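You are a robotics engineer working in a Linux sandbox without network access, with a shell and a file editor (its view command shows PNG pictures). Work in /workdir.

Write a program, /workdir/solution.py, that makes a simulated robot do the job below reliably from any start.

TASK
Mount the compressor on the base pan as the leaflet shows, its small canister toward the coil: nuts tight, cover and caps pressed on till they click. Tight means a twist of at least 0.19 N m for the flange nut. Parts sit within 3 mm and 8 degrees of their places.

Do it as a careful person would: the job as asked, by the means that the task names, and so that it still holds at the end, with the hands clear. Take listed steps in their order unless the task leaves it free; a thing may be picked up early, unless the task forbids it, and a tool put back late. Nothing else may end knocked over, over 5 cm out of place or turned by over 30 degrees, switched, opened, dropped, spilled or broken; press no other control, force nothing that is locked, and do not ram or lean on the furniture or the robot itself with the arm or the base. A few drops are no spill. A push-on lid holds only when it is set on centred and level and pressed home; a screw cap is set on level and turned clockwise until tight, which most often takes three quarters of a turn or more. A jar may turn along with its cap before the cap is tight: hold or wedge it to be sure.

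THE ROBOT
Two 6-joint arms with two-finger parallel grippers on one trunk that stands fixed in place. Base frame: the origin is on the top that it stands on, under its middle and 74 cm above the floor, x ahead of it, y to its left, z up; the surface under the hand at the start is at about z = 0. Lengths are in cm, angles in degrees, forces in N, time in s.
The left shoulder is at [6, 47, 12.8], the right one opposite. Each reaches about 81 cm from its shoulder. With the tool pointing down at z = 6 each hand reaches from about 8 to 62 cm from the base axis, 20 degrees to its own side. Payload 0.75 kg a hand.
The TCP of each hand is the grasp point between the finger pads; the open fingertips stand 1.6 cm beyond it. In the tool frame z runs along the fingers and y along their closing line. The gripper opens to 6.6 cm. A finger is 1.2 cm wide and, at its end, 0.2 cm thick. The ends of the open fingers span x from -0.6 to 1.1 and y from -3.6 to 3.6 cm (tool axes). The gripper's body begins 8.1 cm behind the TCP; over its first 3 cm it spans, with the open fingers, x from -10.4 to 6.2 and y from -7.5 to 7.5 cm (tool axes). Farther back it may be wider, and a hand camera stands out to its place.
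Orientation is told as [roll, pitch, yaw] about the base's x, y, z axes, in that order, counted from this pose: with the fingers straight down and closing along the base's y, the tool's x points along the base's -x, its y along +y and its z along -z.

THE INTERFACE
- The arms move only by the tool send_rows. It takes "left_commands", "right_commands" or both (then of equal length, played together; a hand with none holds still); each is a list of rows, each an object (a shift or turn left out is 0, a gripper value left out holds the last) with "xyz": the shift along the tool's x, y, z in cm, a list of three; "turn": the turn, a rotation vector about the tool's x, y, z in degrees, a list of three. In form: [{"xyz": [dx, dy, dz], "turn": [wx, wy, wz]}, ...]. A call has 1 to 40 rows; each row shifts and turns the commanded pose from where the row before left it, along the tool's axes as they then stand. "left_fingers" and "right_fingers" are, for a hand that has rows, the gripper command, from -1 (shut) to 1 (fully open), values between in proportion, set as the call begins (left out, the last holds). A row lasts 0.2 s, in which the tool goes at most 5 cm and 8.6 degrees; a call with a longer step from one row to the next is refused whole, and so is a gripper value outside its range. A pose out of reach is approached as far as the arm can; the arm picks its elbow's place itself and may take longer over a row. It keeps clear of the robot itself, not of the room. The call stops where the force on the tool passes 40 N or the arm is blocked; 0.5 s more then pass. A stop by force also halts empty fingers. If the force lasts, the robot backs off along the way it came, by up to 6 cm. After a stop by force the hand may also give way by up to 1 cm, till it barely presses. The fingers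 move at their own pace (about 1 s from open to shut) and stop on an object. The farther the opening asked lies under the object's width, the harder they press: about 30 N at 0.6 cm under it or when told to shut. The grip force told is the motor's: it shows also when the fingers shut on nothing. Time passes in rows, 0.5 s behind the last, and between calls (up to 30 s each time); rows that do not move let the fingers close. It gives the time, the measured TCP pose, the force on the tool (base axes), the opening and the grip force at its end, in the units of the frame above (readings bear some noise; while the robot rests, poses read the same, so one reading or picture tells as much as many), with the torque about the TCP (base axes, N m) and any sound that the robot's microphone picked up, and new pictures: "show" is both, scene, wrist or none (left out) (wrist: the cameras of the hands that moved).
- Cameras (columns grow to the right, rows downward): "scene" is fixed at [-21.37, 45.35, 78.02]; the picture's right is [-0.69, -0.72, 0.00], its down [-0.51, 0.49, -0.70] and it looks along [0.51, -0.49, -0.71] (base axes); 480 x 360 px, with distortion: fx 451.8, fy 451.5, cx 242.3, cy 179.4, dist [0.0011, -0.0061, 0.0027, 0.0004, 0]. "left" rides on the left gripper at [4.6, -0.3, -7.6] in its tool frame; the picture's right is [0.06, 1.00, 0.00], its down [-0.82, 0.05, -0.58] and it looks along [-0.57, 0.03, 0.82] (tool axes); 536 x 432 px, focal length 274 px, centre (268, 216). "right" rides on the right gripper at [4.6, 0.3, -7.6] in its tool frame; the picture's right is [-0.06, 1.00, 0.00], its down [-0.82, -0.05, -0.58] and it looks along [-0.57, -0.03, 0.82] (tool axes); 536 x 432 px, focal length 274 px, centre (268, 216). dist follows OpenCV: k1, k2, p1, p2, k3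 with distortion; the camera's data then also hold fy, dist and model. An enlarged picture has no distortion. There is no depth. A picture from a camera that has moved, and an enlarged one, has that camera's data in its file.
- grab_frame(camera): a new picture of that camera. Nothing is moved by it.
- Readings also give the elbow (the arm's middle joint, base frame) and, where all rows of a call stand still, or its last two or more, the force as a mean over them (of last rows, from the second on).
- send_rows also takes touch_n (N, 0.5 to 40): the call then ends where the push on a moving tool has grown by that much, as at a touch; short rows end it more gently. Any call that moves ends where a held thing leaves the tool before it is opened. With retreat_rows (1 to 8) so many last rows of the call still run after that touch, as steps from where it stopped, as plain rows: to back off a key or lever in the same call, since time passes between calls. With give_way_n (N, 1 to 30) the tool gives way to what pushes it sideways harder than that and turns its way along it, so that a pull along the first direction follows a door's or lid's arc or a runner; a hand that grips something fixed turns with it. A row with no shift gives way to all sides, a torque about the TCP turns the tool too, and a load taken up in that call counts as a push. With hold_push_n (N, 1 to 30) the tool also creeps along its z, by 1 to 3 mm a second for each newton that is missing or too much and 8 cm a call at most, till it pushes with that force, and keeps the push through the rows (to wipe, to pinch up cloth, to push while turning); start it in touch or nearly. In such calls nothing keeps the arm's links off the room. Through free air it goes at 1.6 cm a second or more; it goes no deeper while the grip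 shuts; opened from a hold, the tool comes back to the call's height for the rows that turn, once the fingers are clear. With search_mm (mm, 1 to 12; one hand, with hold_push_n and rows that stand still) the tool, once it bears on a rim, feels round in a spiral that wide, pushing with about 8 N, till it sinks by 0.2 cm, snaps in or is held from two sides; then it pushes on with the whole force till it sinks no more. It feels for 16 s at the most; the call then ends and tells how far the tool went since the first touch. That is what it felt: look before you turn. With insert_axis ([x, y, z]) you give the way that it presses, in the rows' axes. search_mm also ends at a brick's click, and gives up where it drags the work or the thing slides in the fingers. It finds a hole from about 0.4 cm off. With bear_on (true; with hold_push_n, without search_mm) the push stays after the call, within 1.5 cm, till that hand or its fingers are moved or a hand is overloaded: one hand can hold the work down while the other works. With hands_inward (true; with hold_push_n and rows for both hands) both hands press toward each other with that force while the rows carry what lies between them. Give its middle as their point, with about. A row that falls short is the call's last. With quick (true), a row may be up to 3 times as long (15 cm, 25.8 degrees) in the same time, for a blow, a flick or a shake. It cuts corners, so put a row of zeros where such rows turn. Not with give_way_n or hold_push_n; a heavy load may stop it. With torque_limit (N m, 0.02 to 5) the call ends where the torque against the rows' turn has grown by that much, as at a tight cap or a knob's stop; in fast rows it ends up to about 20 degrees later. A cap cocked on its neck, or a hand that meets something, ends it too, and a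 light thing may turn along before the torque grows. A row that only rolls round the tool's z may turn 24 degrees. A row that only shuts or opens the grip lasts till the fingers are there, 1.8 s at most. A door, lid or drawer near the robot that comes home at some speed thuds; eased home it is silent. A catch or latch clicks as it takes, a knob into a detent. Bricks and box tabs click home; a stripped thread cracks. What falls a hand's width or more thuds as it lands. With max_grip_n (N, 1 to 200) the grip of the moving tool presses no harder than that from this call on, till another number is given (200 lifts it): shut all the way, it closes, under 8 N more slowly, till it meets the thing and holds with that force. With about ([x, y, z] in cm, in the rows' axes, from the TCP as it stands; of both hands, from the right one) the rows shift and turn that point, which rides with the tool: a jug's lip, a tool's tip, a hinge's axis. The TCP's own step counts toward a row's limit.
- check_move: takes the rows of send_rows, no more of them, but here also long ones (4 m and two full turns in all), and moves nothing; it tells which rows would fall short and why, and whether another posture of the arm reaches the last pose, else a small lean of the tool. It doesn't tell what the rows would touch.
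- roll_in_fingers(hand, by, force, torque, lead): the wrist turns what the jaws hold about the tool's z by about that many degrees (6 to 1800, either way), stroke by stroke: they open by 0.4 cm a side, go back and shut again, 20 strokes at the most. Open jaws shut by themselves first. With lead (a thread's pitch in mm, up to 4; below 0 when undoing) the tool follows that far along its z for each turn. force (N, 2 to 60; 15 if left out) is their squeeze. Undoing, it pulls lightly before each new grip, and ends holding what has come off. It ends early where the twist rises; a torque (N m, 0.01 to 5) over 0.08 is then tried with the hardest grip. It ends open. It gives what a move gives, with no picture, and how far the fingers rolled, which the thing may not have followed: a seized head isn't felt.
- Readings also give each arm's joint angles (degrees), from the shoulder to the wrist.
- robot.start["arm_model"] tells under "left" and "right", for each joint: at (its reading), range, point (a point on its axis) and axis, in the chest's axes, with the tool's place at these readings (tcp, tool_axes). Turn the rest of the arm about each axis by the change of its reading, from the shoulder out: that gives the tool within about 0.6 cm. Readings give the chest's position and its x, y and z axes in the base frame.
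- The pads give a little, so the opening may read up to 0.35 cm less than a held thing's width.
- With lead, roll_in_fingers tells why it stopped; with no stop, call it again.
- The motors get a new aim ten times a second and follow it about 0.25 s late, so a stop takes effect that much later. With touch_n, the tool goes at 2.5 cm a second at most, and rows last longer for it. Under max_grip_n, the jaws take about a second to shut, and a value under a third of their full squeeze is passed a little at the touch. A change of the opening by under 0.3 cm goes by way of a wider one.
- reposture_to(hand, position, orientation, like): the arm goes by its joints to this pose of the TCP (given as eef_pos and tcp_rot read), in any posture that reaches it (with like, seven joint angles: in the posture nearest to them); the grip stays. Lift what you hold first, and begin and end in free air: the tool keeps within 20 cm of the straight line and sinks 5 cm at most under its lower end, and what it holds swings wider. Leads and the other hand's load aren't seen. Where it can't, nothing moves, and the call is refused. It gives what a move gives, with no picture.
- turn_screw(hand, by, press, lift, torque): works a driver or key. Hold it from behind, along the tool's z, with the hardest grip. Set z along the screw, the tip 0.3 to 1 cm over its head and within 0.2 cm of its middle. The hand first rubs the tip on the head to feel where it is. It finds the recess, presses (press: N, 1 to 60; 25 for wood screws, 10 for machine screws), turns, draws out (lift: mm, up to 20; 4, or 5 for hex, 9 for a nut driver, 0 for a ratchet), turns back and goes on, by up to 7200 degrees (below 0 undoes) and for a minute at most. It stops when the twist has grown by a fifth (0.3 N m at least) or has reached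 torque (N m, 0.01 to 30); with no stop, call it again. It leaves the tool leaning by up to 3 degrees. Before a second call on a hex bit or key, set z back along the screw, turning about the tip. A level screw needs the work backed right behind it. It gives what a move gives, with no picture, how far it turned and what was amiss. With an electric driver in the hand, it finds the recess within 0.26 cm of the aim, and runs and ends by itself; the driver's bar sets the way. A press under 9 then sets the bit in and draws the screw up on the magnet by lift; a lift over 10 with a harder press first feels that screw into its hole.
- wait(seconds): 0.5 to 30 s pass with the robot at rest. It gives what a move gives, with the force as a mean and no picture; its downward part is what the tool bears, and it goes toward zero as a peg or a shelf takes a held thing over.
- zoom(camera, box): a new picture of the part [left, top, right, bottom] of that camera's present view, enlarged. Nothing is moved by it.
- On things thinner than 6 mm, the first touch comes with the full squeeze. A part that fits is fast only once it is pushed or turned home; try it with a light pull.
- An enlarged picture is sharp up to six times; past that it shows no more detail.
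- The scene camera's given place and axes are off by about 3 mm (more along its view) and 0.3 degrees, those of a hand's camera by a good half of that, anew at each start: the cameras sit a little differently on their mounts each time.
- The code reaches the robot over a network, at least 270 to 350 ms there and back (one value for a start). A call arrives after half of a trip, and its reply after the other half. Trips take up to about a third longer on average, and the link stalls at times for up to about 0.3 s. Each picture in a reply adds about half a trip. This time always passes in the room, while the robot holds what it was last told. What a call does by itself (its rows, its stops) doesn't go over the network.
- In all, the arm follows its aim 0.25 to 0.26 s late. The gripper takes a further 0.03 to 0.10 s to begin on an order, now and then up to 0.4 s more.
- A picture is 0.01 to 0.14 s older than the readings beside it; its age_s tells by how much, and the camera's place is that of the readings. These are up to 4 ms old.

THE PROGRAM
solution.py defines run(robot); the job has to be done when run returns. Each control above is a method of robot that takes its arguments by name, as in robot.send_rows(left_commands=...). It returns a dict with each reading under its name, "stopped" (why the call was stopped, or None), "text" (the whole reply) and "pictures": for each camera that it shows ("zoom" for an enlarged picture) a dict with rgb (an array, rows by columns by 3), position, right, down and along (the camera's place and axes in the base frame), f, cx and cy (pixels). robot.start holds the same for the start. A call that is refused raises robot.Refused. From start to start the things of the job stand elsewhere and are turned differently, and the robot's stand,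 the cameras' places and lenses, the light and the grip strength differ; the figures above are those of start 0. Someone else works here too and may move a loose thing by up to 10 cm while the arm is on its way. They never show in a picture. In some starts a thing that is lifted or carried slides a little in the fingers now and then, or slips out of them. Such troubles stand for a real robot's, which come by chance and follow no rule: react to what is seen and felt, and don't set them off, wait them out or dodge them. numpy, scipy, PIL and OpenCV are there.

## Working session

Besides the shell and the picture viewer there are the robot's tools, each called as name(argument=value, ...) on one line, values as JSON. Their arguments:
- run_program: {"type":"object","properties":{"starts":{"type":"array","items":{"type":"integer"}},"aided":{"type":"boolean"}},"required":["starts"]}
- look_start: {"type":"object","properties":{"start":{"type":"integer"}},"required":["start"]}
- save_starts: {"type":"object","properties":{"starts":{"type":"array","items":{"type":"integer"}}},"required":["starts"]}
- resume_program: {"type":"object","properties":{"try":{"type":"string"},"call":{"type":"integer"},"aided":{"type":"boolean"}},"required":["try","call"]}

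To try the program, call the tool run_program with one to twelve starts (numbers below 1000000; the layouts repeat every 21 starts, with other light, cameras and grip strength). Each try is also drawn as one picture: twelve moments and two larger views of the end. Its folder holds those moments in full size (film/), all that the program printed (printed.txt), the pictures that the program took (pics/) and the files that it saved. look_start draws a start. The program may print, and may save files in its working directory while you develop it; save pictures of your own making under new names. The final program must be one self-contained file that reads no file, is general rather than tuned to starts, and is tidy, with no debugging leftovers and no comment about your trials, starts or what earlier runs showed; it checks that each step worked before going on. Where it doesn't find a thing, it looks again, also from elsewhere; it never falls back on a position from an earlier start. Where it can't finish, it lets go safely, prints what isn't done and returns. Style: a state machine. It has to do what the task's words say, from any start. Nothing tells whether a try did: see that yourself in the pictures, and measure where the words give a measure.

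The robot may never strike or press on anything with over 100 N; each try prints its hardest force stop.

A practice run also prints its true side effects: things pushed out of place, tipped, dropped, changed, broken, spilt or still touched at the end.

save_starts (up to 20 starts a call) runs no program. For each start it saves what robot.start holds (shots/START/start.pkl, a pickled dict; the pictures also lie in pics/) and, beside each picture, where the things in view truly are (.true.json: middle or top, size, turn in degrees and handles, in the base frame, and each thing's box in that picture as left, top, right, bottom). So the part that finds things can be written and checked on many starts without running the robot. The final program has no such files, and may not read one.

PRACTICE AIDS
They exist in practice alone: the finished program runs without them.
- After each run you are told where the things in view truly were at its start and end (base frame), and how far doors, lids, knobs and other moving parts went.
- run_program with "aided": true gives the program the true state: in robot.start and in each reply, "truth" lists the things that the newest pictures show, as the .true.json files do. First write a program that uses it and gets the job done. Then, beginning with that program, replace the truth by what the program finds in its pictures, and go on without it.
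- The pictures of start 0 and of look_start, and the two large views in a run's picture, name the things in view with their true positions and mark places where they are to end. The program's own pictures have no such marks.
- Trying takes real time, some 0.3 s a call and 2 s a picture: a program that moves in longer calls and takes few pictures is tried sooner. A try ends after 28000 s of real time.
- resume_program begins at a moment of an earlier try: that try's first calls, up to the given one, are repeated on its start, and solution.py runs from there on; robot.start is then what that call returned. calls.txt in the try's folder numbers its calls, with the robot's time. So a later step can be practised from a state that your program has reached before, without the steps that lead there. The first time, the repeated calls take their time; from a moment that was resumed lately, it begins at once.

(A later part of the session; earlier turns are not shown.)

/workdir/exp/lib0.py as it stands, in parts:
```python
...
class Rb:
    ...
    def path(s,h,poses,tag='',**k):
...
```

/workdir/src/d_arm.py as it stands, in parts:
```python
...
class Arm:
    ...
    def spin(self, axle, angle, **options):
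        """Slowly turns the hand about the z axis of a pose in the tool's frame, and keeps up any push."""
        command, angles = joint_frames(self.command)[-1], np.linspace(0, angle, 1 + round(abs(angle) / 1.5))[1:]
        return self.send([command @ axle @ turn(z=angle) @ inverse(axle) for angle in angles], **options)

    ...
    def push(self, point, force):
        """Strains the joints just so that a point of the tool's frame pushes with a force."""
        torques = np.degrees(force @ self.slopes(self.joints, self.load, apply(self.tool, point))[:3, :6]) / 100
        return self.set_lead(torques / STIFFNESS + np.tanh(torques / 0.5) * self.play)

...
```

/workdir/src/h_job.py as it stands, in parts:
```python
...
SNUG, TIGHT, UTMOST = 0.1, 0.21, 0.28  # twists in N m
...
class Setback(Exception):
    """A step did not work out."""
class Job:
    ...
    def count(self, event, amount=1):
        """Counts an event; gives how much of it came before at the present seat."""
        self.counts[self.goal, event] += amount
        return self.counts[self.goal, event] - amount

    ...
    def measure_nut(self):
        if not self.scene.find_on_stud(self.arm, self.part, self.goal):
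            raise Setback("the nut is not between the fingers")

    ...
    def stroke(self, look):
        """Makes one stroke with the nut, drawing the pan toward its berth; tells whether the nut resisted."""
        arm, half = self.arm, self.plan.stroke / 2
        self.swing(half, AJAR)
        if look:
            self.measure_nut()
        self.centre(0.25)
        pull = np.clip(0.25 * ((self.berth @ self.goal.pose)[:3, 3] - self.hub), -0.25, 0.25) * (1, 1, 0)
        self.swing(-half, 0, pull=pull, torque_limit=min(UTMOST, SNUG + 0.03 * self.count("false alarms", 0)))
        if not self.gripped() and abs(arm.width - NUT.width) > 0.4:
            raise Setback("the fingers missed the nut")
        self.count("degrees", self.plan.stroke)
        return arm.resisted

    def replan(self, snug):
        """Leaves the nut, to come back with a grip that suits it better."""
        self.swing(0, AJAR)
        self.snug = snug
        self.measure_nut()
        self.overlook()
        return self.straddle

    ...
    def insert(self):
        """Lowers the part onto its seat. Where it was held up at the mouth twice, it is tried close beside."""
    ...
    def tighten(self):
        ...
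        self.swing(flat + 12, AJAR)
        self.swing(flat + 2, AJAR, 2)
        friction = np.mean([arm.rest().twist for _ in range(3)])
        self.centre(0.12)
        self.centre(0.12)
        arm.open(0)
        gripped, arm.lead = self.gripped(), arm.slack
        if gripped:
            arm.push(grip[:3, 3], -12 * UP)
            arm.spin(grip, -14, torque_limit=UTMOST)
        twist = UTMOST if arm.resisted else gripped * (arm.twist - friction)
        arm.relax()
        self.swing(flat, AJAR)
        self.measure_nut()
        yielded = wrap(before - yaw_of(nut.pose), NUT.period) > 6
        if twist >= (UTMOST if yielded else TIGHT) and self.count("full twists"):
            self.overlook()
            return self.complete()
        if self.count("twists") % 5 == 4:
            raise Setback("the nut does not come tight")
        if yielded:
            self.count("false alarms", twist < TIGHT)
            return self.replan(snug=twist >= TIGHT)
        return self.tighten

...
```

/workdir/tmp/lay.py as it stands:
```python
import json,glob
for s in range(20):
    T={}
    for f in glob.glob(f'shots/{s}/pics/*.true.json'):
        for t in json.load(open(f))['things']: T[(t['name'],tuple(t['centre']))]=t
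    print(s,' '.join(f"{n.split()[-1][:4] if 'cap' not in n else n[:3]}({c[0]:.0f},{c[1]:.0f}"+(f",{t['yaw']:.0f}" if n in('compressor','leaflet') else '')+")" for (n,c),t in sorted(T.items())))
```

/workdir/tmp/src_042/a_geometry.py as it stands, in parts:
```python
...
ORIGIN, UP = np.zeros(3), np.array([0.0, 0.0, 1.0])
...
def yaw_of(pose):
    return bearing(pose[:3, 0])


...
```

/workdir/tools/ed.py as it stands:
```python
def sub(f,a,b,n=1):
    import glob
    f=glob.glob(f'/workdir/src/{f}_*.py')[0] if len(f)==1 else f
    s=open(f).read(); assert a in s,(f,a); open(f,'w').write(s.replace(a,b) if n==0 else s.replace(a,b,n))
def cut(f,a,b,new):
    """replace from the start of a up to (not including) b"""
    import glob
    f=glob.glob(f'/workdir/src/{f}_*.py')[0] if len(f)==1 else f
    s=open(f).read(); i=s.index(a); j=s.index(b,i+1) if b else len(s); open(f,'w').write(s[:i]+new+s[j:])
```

```bash
cd /workdir && cat src/c_models.py; cat tools/z_dev.py; cat exp/max12.py exp/t1.py; cat tools/build.py
```

```text
# ---------------------------------------------------------------- the things of the job

FEET = [apply(turn(z=angle), (5.8, 0, 0)) for angle in (60, 180, 300)]
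STUDS = [foot + (-2, 0, 0) for foot in FEET]
PAN_FLOOR, STUD_TOP, FOOT_THICKNESS, PIPE_TOP = 0.3, 3.2, 0.26, 12.8
SHELL_PIPE, CANISTER_PIPE, THREAD = 1.93, 4.66, 0.7
FINGERTIP = 1.65
PINCH = np.array([0.25, 0.0, FINGERTIP - 0.45])


def pan_shape():
    shape = Shape(0.25).loop(rectangle(-10, 10, -12, 12, 0)).loop(rectangle(-10, 10, -12, 12, 1.4))
    shape.loop(rectangle(-9.71, 9.71, -11.71, 11.71, 1.4)).solid(box(-10, 10, -12, 12, 0, PAN_FLOOR))
    for wall in ((-10, -9.71, -12, 12), (9.71, 10, -12, 12), (-10, 10, -12, -11.71), (-10, 10, 11.71, 12)):
        shape.solid(box(*wall, 0, 1.4))
    shape.loop(rectangle(7, 9.5, -9.7, 9.7, 7.55)).line((7, -9.7, 0.57), (7, 9.7, 0.57))
    shape.solid(box(7, 9.5, -9.7, 9.7, 0.57, 7.55)).solid(box(7.9, 8.6, -11.2, 11.2, 1, 7))
    for x, y, _ in STUDS:
        shape.barrel(0.395, PAN_FLOOR, 3.0, x, y)
    return shape


def studs_shape(studs):
    shape = Shape(0.05)
    for x, y, _ in studs:
        shape.ring(0.305, STUD_TOP, x, y).ring(0.395, 3.0, x, y).barrel(0.395, PAN_FLOOR, 3.0, x, y)
    return shape


def pipes_shape():
    """The top of the compressor's shell, with both pipes."""
    shape = Shape(0.1).barrel(2.77, 7.7, 8.87).ring(2.77, 8.87)
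    shape.spacing = 0.05
    for x, radius in ((SHELL_PIPE, 0.39), (CANISTER_PIPE, 0.485)):
        shape.ring(radius - 0.15, PIPE_TOP, x).barrel(radius, 9.4, PIPE_TOP - 0.15, x)
    shape.spacing = 0.1
    return shape


def crown_shape():
    """The compressor's top with its terminal block."""
    shape = pipes_shape().loop(rectangle(-1.71, 0.5, -2.05, 2.05, 9.77)).solid(box(-1.71, 0.5, -2.05, 2.05, 8.9, 9.77))
    return shape.ring(0.97, 10.09, -0.6, 0.9).ring(0.69, 10.0, -0.6, -1.15).solid(cylinder(0.4, 10.3, 10.9, -0.6, -1.15, 6))


def compressor_shape():
    shape = crown_shape().ring(2.83, FOOT_THICKNESS).barrel(2.71, 0.5, 7.4).barrel(1.36, 4, 8.3, CANISTER_PIPE)
    for x, y, _ in FEET:
        leg = turn(z=bearing((x, y)))
        shape.ring(0.5, FOOT_THICKNESS, x, y).ring(1.28, FOOT_THICKNESS, x, y)
        shape.solid(cylinder(1.28, 0, FOOT_THICKNESS, x, y)).solid(apply(leg, box(0, 4.95, -0.85, 0.85, 0, FOOT_THICKNESS + 0.05)))
        for side in (-0.9, 0.9):
            shape.line(*apply(leg, [(2.9, side, FOOT_THICKNESS), (4.7, side, FOOT_THICKNESS)]))
    return shape


def rack_shape():
    shape = Shape(0.2).loop(rectangle(-1.8, 1.8, -7.5, 7.5, 0.8)).solid(box(-1.8, 1.8, -7.5, 7.5, 0, 0.8))
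    for y in (-5, 0, 5):
        shape.ring(0.35, 1.45, 0, y).solid(cylinder(0.35, 0.8, 1.45, 0, y))
    for y in (-7.5, 7.5) * 3:  # the short ends weigh as much as the long sides
        shape.line((-1.8, y, 0.8), (1.8, y, 0.8))
    return shape


def leaflet_shape():
    sheet = np.array([(0, -21, 0.1), (0, 21, 0.1), (14.7, 21, 26.5), (14.7, -21, 26.5)])
    return Shape(0.5).loop(sheet).solid(np.r_[sheet, rectangle(0, 19.3, -21, 21, 0)])


def driver_shape():
    """The nut driver in its stand."""
    shape = Shape(0.2).ring(3.05, 0, side=1).ring(2.97, 0.55).solid(cylinder(2.97, 0, 0.55)).ring(1.35, 5.8).ring(1.18, 17.9)
    return shape.barrel(1.35, 0.55, 5.8).barrel(0.87, 5.8, 10.3).barrel(1.5, 11, 17).solid(cylinder(1.18, 10.3, 17.9))


def drum_shape(radius, foot, shoulder):
    """A cylinder's outline."""
    return Shape(0.05).ring(radius, foot, side=1).barrel(radius, foot, shoulder).ring(radius, shoulder, side=-1)


def nut_shape():
    edge, top = circle(0.762, 0.92, count=6), circle(0.693, 1.0, count=6)
    shape = Shape(0.05).ring(0.892, 0.11).ring(0.851, 0.15).loop(edge).loop(top).ring(0.47, 1.0)
    return shape.solid(np.r_[edge * (1, 1, 0), edge, top]).solid(cylinder(0.872, 0, 0.13))


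def cover_shape():
    bottom, top = rectangle(-1.48, 1.48, -2.42, 2.42, 0), rectangle(-1.48, 1.48, -2.42, 2.42, 2.34)
    shape = Shape(0.1).loop(bottom).loop(top).solid(np.r_[bottom, top])
    for start, end in zip(bottom, top):
        shape.line(start, end, 7)
    return shape


def fingers_shape(width):
    shape = Shape(0.05)
    for side in (-1, 1):
        def place(x, y, z):
            return x, side * (width / 2 + 0.02 + y), z

        shape.line(place(-0.226, 0, FINGERTIP), place(0.729, 0, FINGERTIP))
        shape.line(place(-0.226, 0, FINGERTIP), place(-1.274, 0.269, -1.5))
        shape.line(place(0.729, 0.33, FINGERTIP), place(1.285, 1.4, -1))
    return shape


def finger_corners(width):
    """The corners of the convex pieces of both fingers, in the tool's frame."""
    tip, knuckle = rectangle(-0.25, 0.76, 0, 0.36, FINGERTIP), rectangle(-1.85, 1.8, 0.3, 2.3, -3)
    root, slide = rectangle(-2.9, 2.7, 0.55, 2.7, -4.7), rectangle(-2.9, 2.7, 0.55, 2.7, -7)
    return [piece * (1, side, 1) + (0, side * width / 2, 0)
            for piece in (np.r_[tip, knuckle], np.r_[knuckle, root, slide]) for side in (-1, 1)]


@dataclass(eq=False)
class Kind:
    """A kind of thing. Its frame has its origin under its middle, and the fingers' tips hold it so high over that."""
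    name: str
    shape: Shape
    colour: str
    width: float
    height: float
    hold: float = 0.0
    period: float = 0.0
    load: float = 0.0
    least_quality: float = 0.5


GROMMET = Kind("grommet", drum_shape(1.187, 0.1, 1.52).ring(1.12, 1.6, side=1).ring(0.51, 1.6), "dark", 2.37, 1.6, 0.5)
NUT = Kind("flange nut", nut_shape(), "brass", 1.4, 1.0, 0.5, 60, least_quality=0.4)
PROTECTOR = Kind("overload protector", drum_shape(0.742, 0.1, 1.3), "pale", 1.47, 1.4, 0.58)
BLUE_CAP = Kind("blue cap", drum_shape(0.81, 0, 1.39).ring(0.71, 1.49, side=1), "blue", 1.62, 1.5, 0.5)
RED_CAP = Kind("red cap", drum_shape(0.71, 0, 1.39).ring(0.61, 1.49, side=1), "red", 1.42, 1.5, 0.5)
COVER = Kind("terminal cover", cover_shape(), "grey", 4.85, 2.4, 1.0, 180)
COMPRESSOR = Kind("compressor", compressor_shape(), "dim", 5.6, PIPE_TOP, 6.3, 360, load=4.0, least_quality=0.43)
PAN = Kind("base pan", pan_shape(), "grey", 24, 7.8, period=360)
RACK = Kind("nut rack", rack_shape(), "pale", 15, 1.45, least_quality=0.45)
DRIVER = Kind("nut driver", driver_shape(), "yellow", 3, 17.9, least_quality=0.45)
LEAFLET = Kind("leaflet", leaflet_shape(), "pale", 42, 26.5)


@dataclass(eq=False)
class Seat:
    """Where a part belongs, in its host's frame. It first meets the host at the mouth's height above that."""
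    kind: Kind
    host: Kind
    pose: np.ndarray
    mouth: float = 0.0
    landmark: Shape = None
    threaded: bool = False
    clicks: bool = False


SEATS = [*(Seat(GROMMET, PAN, frame(stud + 0.45 * UP), 2.75, studs_shape([stud])) for stud in STUDS),
         Seat(COMPRESSOR, PAN, shift(-2, 0, 2.05), 1.15, studs_shape(STUDS)),
         *(Seat(NUT, PAN, frame(stud + 2.31 * UP), 1.15, studs_shape([stud]), threaded=True) for stud in STUDS),
         Seat(PROTECTOR, COMPRESSOR, shift(-0.6, 0.9, 9.7), 0.42, crown_shape()),
         Seat(COVER, COMPRESSOR, shift(-0.6, 0, 9.25), 1.5, crown_shape(), clicks=True),
         Seat(BLUE_CAP, COMPRESSOR, shift(CANISTER_PIPE, 0, 11.7), 1.1, pipes_shape(), clicks=True),
         Seat(RED_CAP, COMPRESSOR, shift(SHELL_PIPE, 0, 11.7), 1.1, pipes_shape(), clicks=True)]


# ================================================================ development wrapper
import pickle, os, time as _time, base64, zlib, builtins, traceback, io
np.set_printoptions(suppress=True, precision=2, linewidth=200)
class DevRobot:
    def __init__(s, robot):
        s.r, s.start, s.Refused, s.n, s.t, s.truth = robot, robot.start, robot.Refused, 0, 0, []
    def __getattr__(s, name):
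        def call(**k):
            s.n += 1
            r = getattr(s.r, name)(**k)
            s.t = r.get("time_s", s.t)
            if r.get("truth") and r.get("pictures"): s.truth = r["truth"]
            if name == "send_rows":
                h = "left" if "left_commands" in k else "right"
                extra = [l for l in r["text"].split("\n") if not l.startswith(("left", "right", "time_s", "chest"))]
                CALLS.write(f"{s.n} t{s.t} {h[0]} rows{len(k[h+'_commands'])} {np.sum([c['xyz']+c['turn'] for c in k[h+'_commands']],0)} { {a:b for a,b in k.items() if 'commands' not in a} } pos{r[h+'_eef_pos']} F{r[h+'_force']} T{r[h+'_torque']} w{r[h+'_gripper_width']} g{r[h+'_grip_force']} {r['stopped']} {extra}\n"); CALLS.flush()
                if r["stopped"] or any(w in r["text"].lower() for w in ("sound", "short", "reach", "heard", "click", "thud")): log("   !!", extra)
            return r
        return call
def log(*a):
    LOG.write(f"[{DEV.n} {DEV.t:.0f}s] " + " ".join(str(x) for x in a) + "\n"); LOG.flush()
def print(*a):
    log("PRINT", *a)
    if a[0] != "off": builtins.print(DEV.n, *a)
_fit = View.fit
def _dev_fit(self, shape, guesses, covariance, keep=4):
    fit = _fit(self, shape, guesses, covariance, keep)
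    world = self.camera @ fit.pose
    name = next((k.name for k in globals().values() if isinstance(k, Kind) and k.shape is shape), "landmark")
    kind = next((k for k in globals().values() if isinstance(k, Kind) and k.shape is shape), None)
    extra = ""
    if kind and DEV.truth:
        mid = apply(world, (0, 0, kind.height / 2)); c = [t for t in DEV.truth if kind.name.split()[-1] in t["name"]]
        if c:
            t = min(c, key=lambda t: apart(t["centre"], mid)); extra = f"truth{t['centre']} yaw{t['yaw']} tilt{t['tilt']} err{mid - t['centre']}"
    log(f"   fit {name} q{fit.quality:.2f} shown{fit.shown:.2f} at{world[:3,3]} yaw{yaw_of(world):.1f} tilt{tilt_of(world):.1f} moved{twice(self.camera) @ gap(fit.guess, fit.pose)}", extra)
    im = np.ascontiguousarray(self.rgb.clip(0, 255).astype(np.uint8)); im[self.clear == 0] = im[self.clear == 0] // 2 + np.array([0, 0, 60], np.uint8)
    for u in self.trace(shape, fit.pose)[1]:
        x, y = np.floor(u).astype(int)
        if 0 <= x < im.shape[1] and 0 <= y < im.shape[0]: im[y:y+2, x:x+2] = (255, 0, 255)
    cv2.putText(im, f"{DEV.n} {name} q{fit.quality:.2f} s{fit.shown:.2f}", (3, 18), 0, .6, (255, 255, 0), 1, cv2.LINE_AA)
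    cv2.imwrite(f"fit_{DEV.n:04d}.jpg", im[..., ::-1], [cv2.IMWRITE_JPEG_QUALITY, 88])
    return fit
View.fit = _dev_fit
_lower = Arm.lower
def _dev_lower(self, point, place, *a, **k):
    n = DEV.n; r = _lower(self, point, place, *a, **k); log("   lower", DEV.n - n, "miss", place - apply(self.tool, point), "lead", self.lead); return r
Arm.lower = _dev_lower
_glide = Arm.glide
def _dev_glide(self, *a, **k):
    before = self.tool; r = _glide(self, *a, **k); CALLS.write(f"      glide {a[-1]} went {gap(before, self.tool)} lead {self.lead}\n"); return r
Arm.glide = _dev_glide
def _named():
    d = {n: v for n, v in globals().items() if isinstance(v, (Kind, type)) and (not isinstance(v, type) or v.__module__ == Job.__module__)}
    d.update({f"seat{i}": s for i, s in enumerate(SEATS)}); d["robot"] = DEV; return d
class _P(pickle.Pickler):
    def persistent_id(s, o): return s.names.get(id(o))
class _U(pickle.Unpickler):
    def persistent_load(s, n): return _named()[n]
_step = Job.step
def _dev_step(self, state):
    name = state.__name__; kind = self.goal.kind.name if self.goal else ""
    plan = self.plan
    log("STATE", name, kind, self.arm.hand, f"w{self.arm.width}", f"cost{plan.cost:.1f} stroke{plan.stroke} lean{np.degrees(np.arcsin(plan.grip[0,2])):.0f} to {'seat%d' % SEATS.index(plan.seat) if plan.seat.host else plan.seat.pose[:3,3]}" if name in ("approach", "grasp", "run_down", "tighten") and plan.part else "", f"cpu{_time.process_time() - T0:.0f}")
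    with open(f"ck_{DEV.n:04d}_{name}.pkl", "wb") as f:
        p = _P(f); p.names = {id(v): n for n, v in _named().items()}; p.dump((self, name, DEV.n))
    if STOP(self, name) or name == "recover" and sum(map(len, self.failures.values())) > MAXSET: return None
    return _step(self, state)
Job.step = _dev_step
def STOP(job, name): return False
RESUME, MAXSET = None, 4
_swing = Job.swing
def _dev_swing(self, end, *a, **k):
    arm = self.arm; r = _swing(self, end, *a, **k)
    CALLS.write(f"      swing {end} at {yaw_of(inverse(self.target) @ arm.tool @ self.plan.grip):.1f} e {apply(arm.tool,self.plan.grip[:3,3])-self.part.pose[:3,3]}\n"); return r
Job.swing = _dev_swing
_push = Arm.push
def _dev_push(self, point, force):
    r = _push(self, point, force); log("   push", force, "at", apply(self.tool, point), "F", self.reply[self.hand + "_force"], "lead", self.lead); return r
Arm.push = _dev_push
_spin = Arm.spin
def _dev_spin(self, *a, **k):
    import sys; fr = sys._getframe(1).f_locals; w = self.width; r = _spin(self, *a, **k); job = fr["self"]
    log(f"   TWIST {self.twist - fr['friction']:.2f} friction{fr['friction']:.2f} fired{self.resisted} flat{fr['flat']:.0f} w{w}>{self.width} g{self.reply[self.hand + '_grip_force']} e{apply(self.tool, job.plan.grip[:3, 3]) - job.hub} trim{job.trim:.2f}"); return r
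Arm.spin = _dev_spin
def run(robot):
    global DEV, LOG, CALLS, T0
    DEV, LOG, CALLS, T0 = DevRobot(robot), open("log.txt", "w"), open("moves.txt", "w"), _time.process_time()
    try:
        if RESUME:
            job, name, DEV.n = _U(io.BytesIO(zlib.decompress(base64.b64decode(RESUME)))).load()
            keep, Arm.read_mount = Arm.read_mount, lambda s: None
            fresh = Job(DEV); Arm.read_mount = keep
            for old, new in [(job, fresh), (job.scene, fresh.scene), *zip(job.arms, fresh.arms)]:
                for k, v in vars(new).items(): vars(old).setdefault(k, v)
            state = getattr(job, name)
            while state: state = job.step(state)
        else:
            Job(DEV).run()
    except Exception:
        log(traceback.format_exc()); raise
MAXSET = 12
_t = Job.tighten
def tighten(self):
    if self.berth is None:
        self.berth = shift(1, -1) @ self.scene.the(PAN).pose
        return self.replan(True)
    return _t(self)
Job.tighten = tighten
def STOP(job, name): return name == "approach" and job.goal is SEATS[6]
"""build.py [final] [checkpoint.pkl] [extra.py ...]"""
import sys,glob,base64,zlib
src=''.join(open(f).read().rstrip()+'\n\n\n' for f in sorted(glob.glob('/workdir/src/[a-y]_*.py'))).rstrip()+'\n'
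if 'final' not in sys.argv:
    src+=open('/workdir/tools/z_dev.py').read()
    for a in sys.argv[1:]:
        src+=f"\nRESUME = {base64.b64encode(zlib.compress(open(a,'rb').read()))!r}\n" if a.endswith('.pkl') else '\n'+open(a).read()
compile(src,'solution.py','exec'); open('/workdir/solution.py','w').write(src); print(len(src),'chars',src.count('\n'),'lines')
```

```bash
cd /workdir && ls runs | tr '\n' ' '; echo; python3 tmp/lay.py | cut -c1-220; cat src/a_geometry.py | head -40
```

```text
002_start0 003_start0 004_start0 004_start8 005_start5 006_start8 007_start8 008_start0 008_start1 008_start13 009_start0 009_start1 010_start0 011_start0 012_start0 012_start1 013_start14 013_start17 013_start3 013_start5 013_start6 013_start9 014_start8 015_start0 015_start4 015_start8 016_start0 016_start4 016_start8 017_start4 017_start8 018_start8 019_start0 020_start0 021_start8 022_start8 023_start8 024_start8 025_start8 026_start8 027_start8 028_start8 029_start8 030_start8 031_start8 032_start8 033_start8 034_start8 035_start8 036_start0 036_start1 036_start4 036_start8 037_start8 038_start8 039_start8 040_start0 040_start1 040_start10 040_start12 040_start14 040_start2 040_start3 040_start4 040_start5 040_start6 040_start7 040_start9 041_start21 041_start22 041_start23 041_start24 041_start25 041_start26 041_start27 041_start28 041_start29 041_start30 041_start31 041_start32 042_start0 042_start10 042_start11 042_start13 042_start15 042_start16 042_start17 042_start18 042_start19 042_start3 042_start5 042_start8 043_start13 044_start13 045_start13 046_start13 047_start13 
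0 pan(31,0) blu(24,33) comp(38,28,152) nut(32,-24) nut(47,-4) driv(33,-39) prot(6,9) red(23,19) grom(18,-3) grom(18,-37) grom(27,-43) cove(16,5)
1 pan(31,0) blu(45,36) comp(30,25,-49) nut(14,-33) nut(15,-15) nut(38,-22) leaf(64,-8,-84) driv(33,-39) prot(36,38) red(47,11) grom(9,-3) grom(17,-25) grom(30,-28) cove(46,28)
2 pan(31,-5) blu(29,32) comp(36,21,74) nut(12,-31) nut(29,-23) nut(45,-19) leaf(61,4,-97) driv(33,-44) prot(19,25) red(25,33) grom(12,-26) grom(28,-43) grom(42,-32) cove(47,36)
3 blu(20,44) comp(20,24,97) nut(43,-24) nut(44,-0) nut(45,-29) driv(33,-39) prot(40,33) red(42,20) grom(17,-10) grom(45,-12) cove(35,24)
4 pan(26,-5) blu(23,17) comp(36,26,84) nut(15,-32) nut(38,-26) nut(38,-31) leaf(54,-9,-92) driv(28,-44) prot(19,36) red(10,5) grom(8,-34) grom(11,-17) grom(21,11) cove(33,44)
5 pan(31,0) blu(4,21) comp(29,26,-90) nut(14,-29) nut(20,-17) nut(25,-24) leaf(58,9,-101) driv(33,-39) prot(42,22) red(8,14) grom(22,-42) grom(30,-25) grom(44,-22) cove(31,44)
6 pan(31,-10) blu(48,17) comp(8,21,-83) nut(16,-26) nut(21,-25) nut(26,-47) leaf(66,-10,-88) driv(33,-49) prot(55,21) red(42,15) grom(35,-27) grom(44,-22) grom(48,-14) cove(30,26)
7 pan(26,-5) blu(30,16) comp(34,36,154) nut(8,-22) nut(36,-42) nut(38,-22) leaf(58,-4,-86) driv(28,-44) prot(40,19) red(33,11) grom(8,-9) grom(8,-35) grom(40,-34) cove(14,19)
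8 pan(31,0) blu(32,43) comp(29,25,-174) nut(17,-17) nut(31,-20) nut(31,-34) leaf(61,-11,-81) driv(33,-39) prot(18,41) red(37,38) grom(9,-18) grom(14,-29) grom(14,-3) cove(12,13)
9 pan(31,10) blu(20,38) comp(9,22,130) nut(12,-11) nut(15,-16) nut(37,-9) driv(33,-29) prot(30,31) red(43,35) grom(29,-14) grom(45,23) cove(38,59)
10 pan(31,-5) blu(25,17) comp(10,15,168) nut(18,-1) nut(18,-25) nut(47,-40) leaf(56,-2,-90) driv(33,-44) prot(38,27) red(32,34) grom(12,-15) grom(12,-10) grom(32,-27) cove(35,18)
11 pan(31,-10) blu(48,12) comp(30,14,112) nut(8,-15) nut(43,-26) nut(48,-18) leaf(63,-21,-87) driv(33,-49) prot(16,23) red(17,17) grom(14,-9) grom(30,-29) grom(31,-38) cove(37,29)
12 pan(31,-5) comp(22,20,8) nut(15,5) nut(38,-26) nut(45,-18) leaf(66,-8,-90) prot(34,30) red(33,12) grom(32,-22) grom(47,4) grom(53,-33) cove(50,13)
13 pan(31,0) blu(31,46) comp(29,27,28) nut(37,-21) nut(46,-10) leaf(63,0,-81) driv(33,-39) prot(47,28) red(50,29) grom(14,-10) grom(15,-15) grom(17,-36) cove(48,44)
14 pan(21,-5) blu(19,25) comp(10,21,-91) nut(27,-23) nut(36,3) nut(37,-15) leaf(51,-5,-90) driv(23,-44) prot(21,30) red(38,21) grom(-3,-15) grom(6,-22) grom(20,-26) cove(22,13)
15 pan(26,-5) blu(17,27) comp(37,24,-99) nut(11,-2) nut(24,-26) nut(30,-22) leaf(60,-6,-86) driv(28,-44) prot(10,4) red(28,10) grom(6,-31) grom(31,-36) cove(6,29)
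16 pan(31,0) blu(33,36) comp(25,24,-165) nut(27,-37) nut(38,-28) nut(45,-9) leaf(60,-3,-93) driv(33,-39) prot(21,36) red(44,5) grom(9,-27) grom(31,-24) grom(32,-17) cove(38,30)
17 blu(21,46) comp(24,25,-61) nut(13,-32) nut(13,-8) nut(14,-3) driv(33,-39) prot(48,21) red(38,42) grom(35,-17) grom(42,-19) grom(46,-6) cove(45,34)
18 pan(31,-10) blu(10,-8) comp(30,13,108) nut(6,-25) nut(44,-41) nut(46,-23) leaf(65,-7,-93) driv(33,-49) prot(30,31) red(41,22) grom(17,-8) grom(28,-48) grom(31,-27) cove(11,13)
19 pan(31,0) blu(4,11) comp(40,20,-88) nut(18,-10) nut(36,-30) nut(48,-1) leaf(63,-8,-84) driv(33,-39) prot(33,44) red(44,35) grom(15,-20) grom(32,-34) grom(39,-25) cove(28,26)
"""Mounts a compressor on its base pan with two soft-jointed arms.

Lengths are in cm and angles in degrees, unless a name says otherwise. A pose is a 4 x 4 matrix.
The arms' readings are off by millimetres and degrees, so the program calibrates both arms from
its own pictures and measures each part and each seat from close by before it acts on them.
"""
import copy
import itertools
import re
from collections import Counter, defaultdict
from contextlib import suppress
from dataclasses import dataclass

import cv2
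import numpy as np
from scipy import ndimage
from scipy.linalg import block_diag
from scipy.spatial import ConvexHull

HANDS = ("left", "right")
ORIGIN, UP = np.zeros(3), np.array([0.0, 0.0, 1.0])


# ---------------------------------------------------------------- poses

def rotation(vector):
    return cv2.Rodrigues(np.radians(np.asarray(vector, float)))[0]


def rotation_vector(matrix):
    skew = np.array([matrix[2, 1] - matrix[1, 2], matrix[0, 2] - matrix[2, 0], matrix[1, 0] - matrix[0, 1]]) / 2
    sine, cosine = np.linalg.norm(skew), (np.trace(matrix[:3, :3]) - 1) / 2
    if cosine < -0.9:
        return np.degrees(cv2.Rodrigues(np.array(matrix[:3, :3]))[0].ravel())
    return skew * np.degrees(np.arctan2(sine, cosine) / max(sine, 1e-15))


def frame(place=(0, 0, 0), axes=np.eye(3)):
    pose = np.eye(4)
    pose[:3, :3], pose[:3, 3] = axes[:3, :3], place
```

```bash
cd /workdir && grep -h -E "TWIST|STATE|PRINT" runs/047_start13/log.txt | cut -c1-170 | tail -40
```

```text
[559 1227s]    TWIST 0.29 friction0.04 firedFalse flat1 w1.27>1.3 g20.1 e[ 0.02  0.07 -0.08] trim0.00
[563 1231s] STATE tighten flange nut left w2.36 cost14.7 stroke20 lean20 to seat4 cpu4
[575 1250s]    TWIST 0.22 friction0.08 firedFalse flat0 w1.23>1.33 g20.2 e[ 0.02  0.2  -0.12] trim0.00
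[584 1269s] STATE choose flange nut left w6.6  cpu6
[584 1269s] STATE approach flange nut left w6.6 cost2.1 stroke0.0 lean20 to seat5 cpu7
[590 1292s] STATE approach flange nut right w6.61 cost2.1 stroke0.0 lean20 to seat5 cpu9
[594 1299s] STATE grasp flange nut right w6.61 cost2.1 stroke0.0 lean20 to seat5 cpu10
[606 1315s] STATE carry flange nut right w1.25  cpu10
[611 1338s] STATE align flange nut right w1.24  cpu11
[615 1341s] STATE insert flange nut right w1.24  cpu11
[624 1352s] STATE release flange nut right w1.24  cpu12
[627 1358s] STATE check flange nut right w2.83  cpu12
[629 1360s] STATE straddle flange nut right w2.83  cpu12
[641 1394s] STATE run_down flange nut left w2.81 cost5.3 stroke90 lean29 to seat5 cpu14
[656 1444s] STATE run_down flange nut left w1.41 cost5.3 stroke90 lean29 to seat5 cpu14
[672 1496s] STATE run_down flange nut left w1.42 cost5.3 stroke90 lean29 to seat5 cpu15
[686 1543s] STATE run_down flange nut left w1.4 cost5.3 stroke90 lean29 to seat5 cpu15
[699 1590s] STATE run_down flange nut left w1.22 cost5.3 stroke90 lean29 to seat5 cpu16
[712 1637s] STATE run_down flange nut left w1.36 cost5.3 stroke90 lean29 to seat5 cpu16
[732 1699s] STATE straddle flange nut left w6.6  cpu18
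[741 1720s] STATE tighten flange nut left w2.76 cost14.7 stroke20 lean20 to seat5 cpu20
[752 1739s]    TWIST 0.17 friction0.11 firedFalse flat2 w1.27>1.27 g20.0 e[-0.06 -0.09 -0.16] trim0.08
[756 1743s] STATE tighten flange nut left w2.42 cost14.7 stroke20 lean20 to seat5 cpu21
[767 1762s]    TWIST 0.17 friction0.13 firedFalse flat-2 w1.25>1.33 g19.4 e[-0.21  0.18 -0.25] trim0.08
[771 1766s] STATE tighten flange nut left w2.44 cost14.7 stroke20 lean20 to seat5 cpu21
[783 1786s]    TWIST 0.18 friction0.08 firedFalse flat-4 w1.25>1.32 g20.1 e[-0.11  0.14 -0.21] trim0.08
[787 1790s] STATE tighten flange nut left w2.42 cost14.7 stroke20 lean20 to seat5 cpu22
[797 1808s]    TWIST 0.11 friction0.14 firedFalse flat-3 w1.28>1.35 g20.7 e[-0.14  0.1  -0.21] trim0.08
[801 1812s] STATE tighten flange nut left w2.44 cost14.7 stroke20 lean20 to seat5 cpu23
[811 1830s]    TWIST 0.19 friction0.09 firedFalse flat-6 w1.24>1.32 g19.8 e[-0.21  0.18 -0.22] trim0.08
[815 1834s] PRINT flange nut, tighten: the nut does not come tight
[815 1834s] STATE recover flange nut left w2.4  cpu23
[818 1841s] STATE choose flange nut left w3.64  cpu23
[818 1841s] STATE straddle flange nut left w3.64  cpu23
[826 1854s] STATE tighten flange nut left w2.84 cost14.6 stroke20 lean20 to seat5 cpu25
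[836 1870s]    TWIST 0.26 friction0.11 firedFalse flat-0 w1.26>1.34 g19.7 e[-0.1   0.02 -0.18] trim0.08
[840 1875s] STATE tighten flange nut left w2.42 cost14.6 stroke20 lean20 to seat5 cpu26
[851 1894s]    TWIST 0.30 friction0.12 firedFalse flat4 w1.28>1.31 g20.0 e[-0.12 -0.12 -0.17] trim0.08
[860 1910s] STATE choose flange nut left w6.59  cpu28
[860 1910s] STATE approach flange nut left w6.59 cost2.9 stroke0.0 lean20 to seat6 cpu28
```

```bash
cd /workdir && cat > tmp/e48.py <<'E'
import sys; sys.path.insert(0,'tools')
from ed import *
sub('h','''        self.snug = snug
        self.measure_nut()''','''        self.snug, self.trim = snug, 0.0
        self.measure_nut()''')
sub('h','''        self.measure_nut()
        before = yaw_of(nut.pose)
''','''        self.measure_nut()
        before, twists = yaw_of(nut.pose), self.count("twists")
''')
sub('h','''            arm.push(grip[:3, 3], -12 * UP)
            arm.spin(grip, -14, torque_limit=UTMOST)''','''            arm.push(grip[:3, 3], -min(12 + 2 * twists, 18) * UP)
            arm.spin(grip, -13, torque_limit=UTMOST)''')
sub('h','''        if self.count("twists") % 5 == 4:
            raise Setback("the nut does not come tight")
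        if yielded:
            self.count("false alarms", twist < TIGHT)
            return self.replan(snug=twist >= TIGHT)
        return self.tighten''','''        if twists % 8 == 7:
            raise Setback("the nut does not come tight")
        loose = yielded and twist < TIGHT
        self.count("false alarms", loose)
        return self.replan(snug=not loose) if yielded or twists % 4 == 3 else self.tighten''')
E
python3 tmp/e48.py && python3 tools/build.py exp/max12.py
```

```text
99348 chars 2030 lines
```

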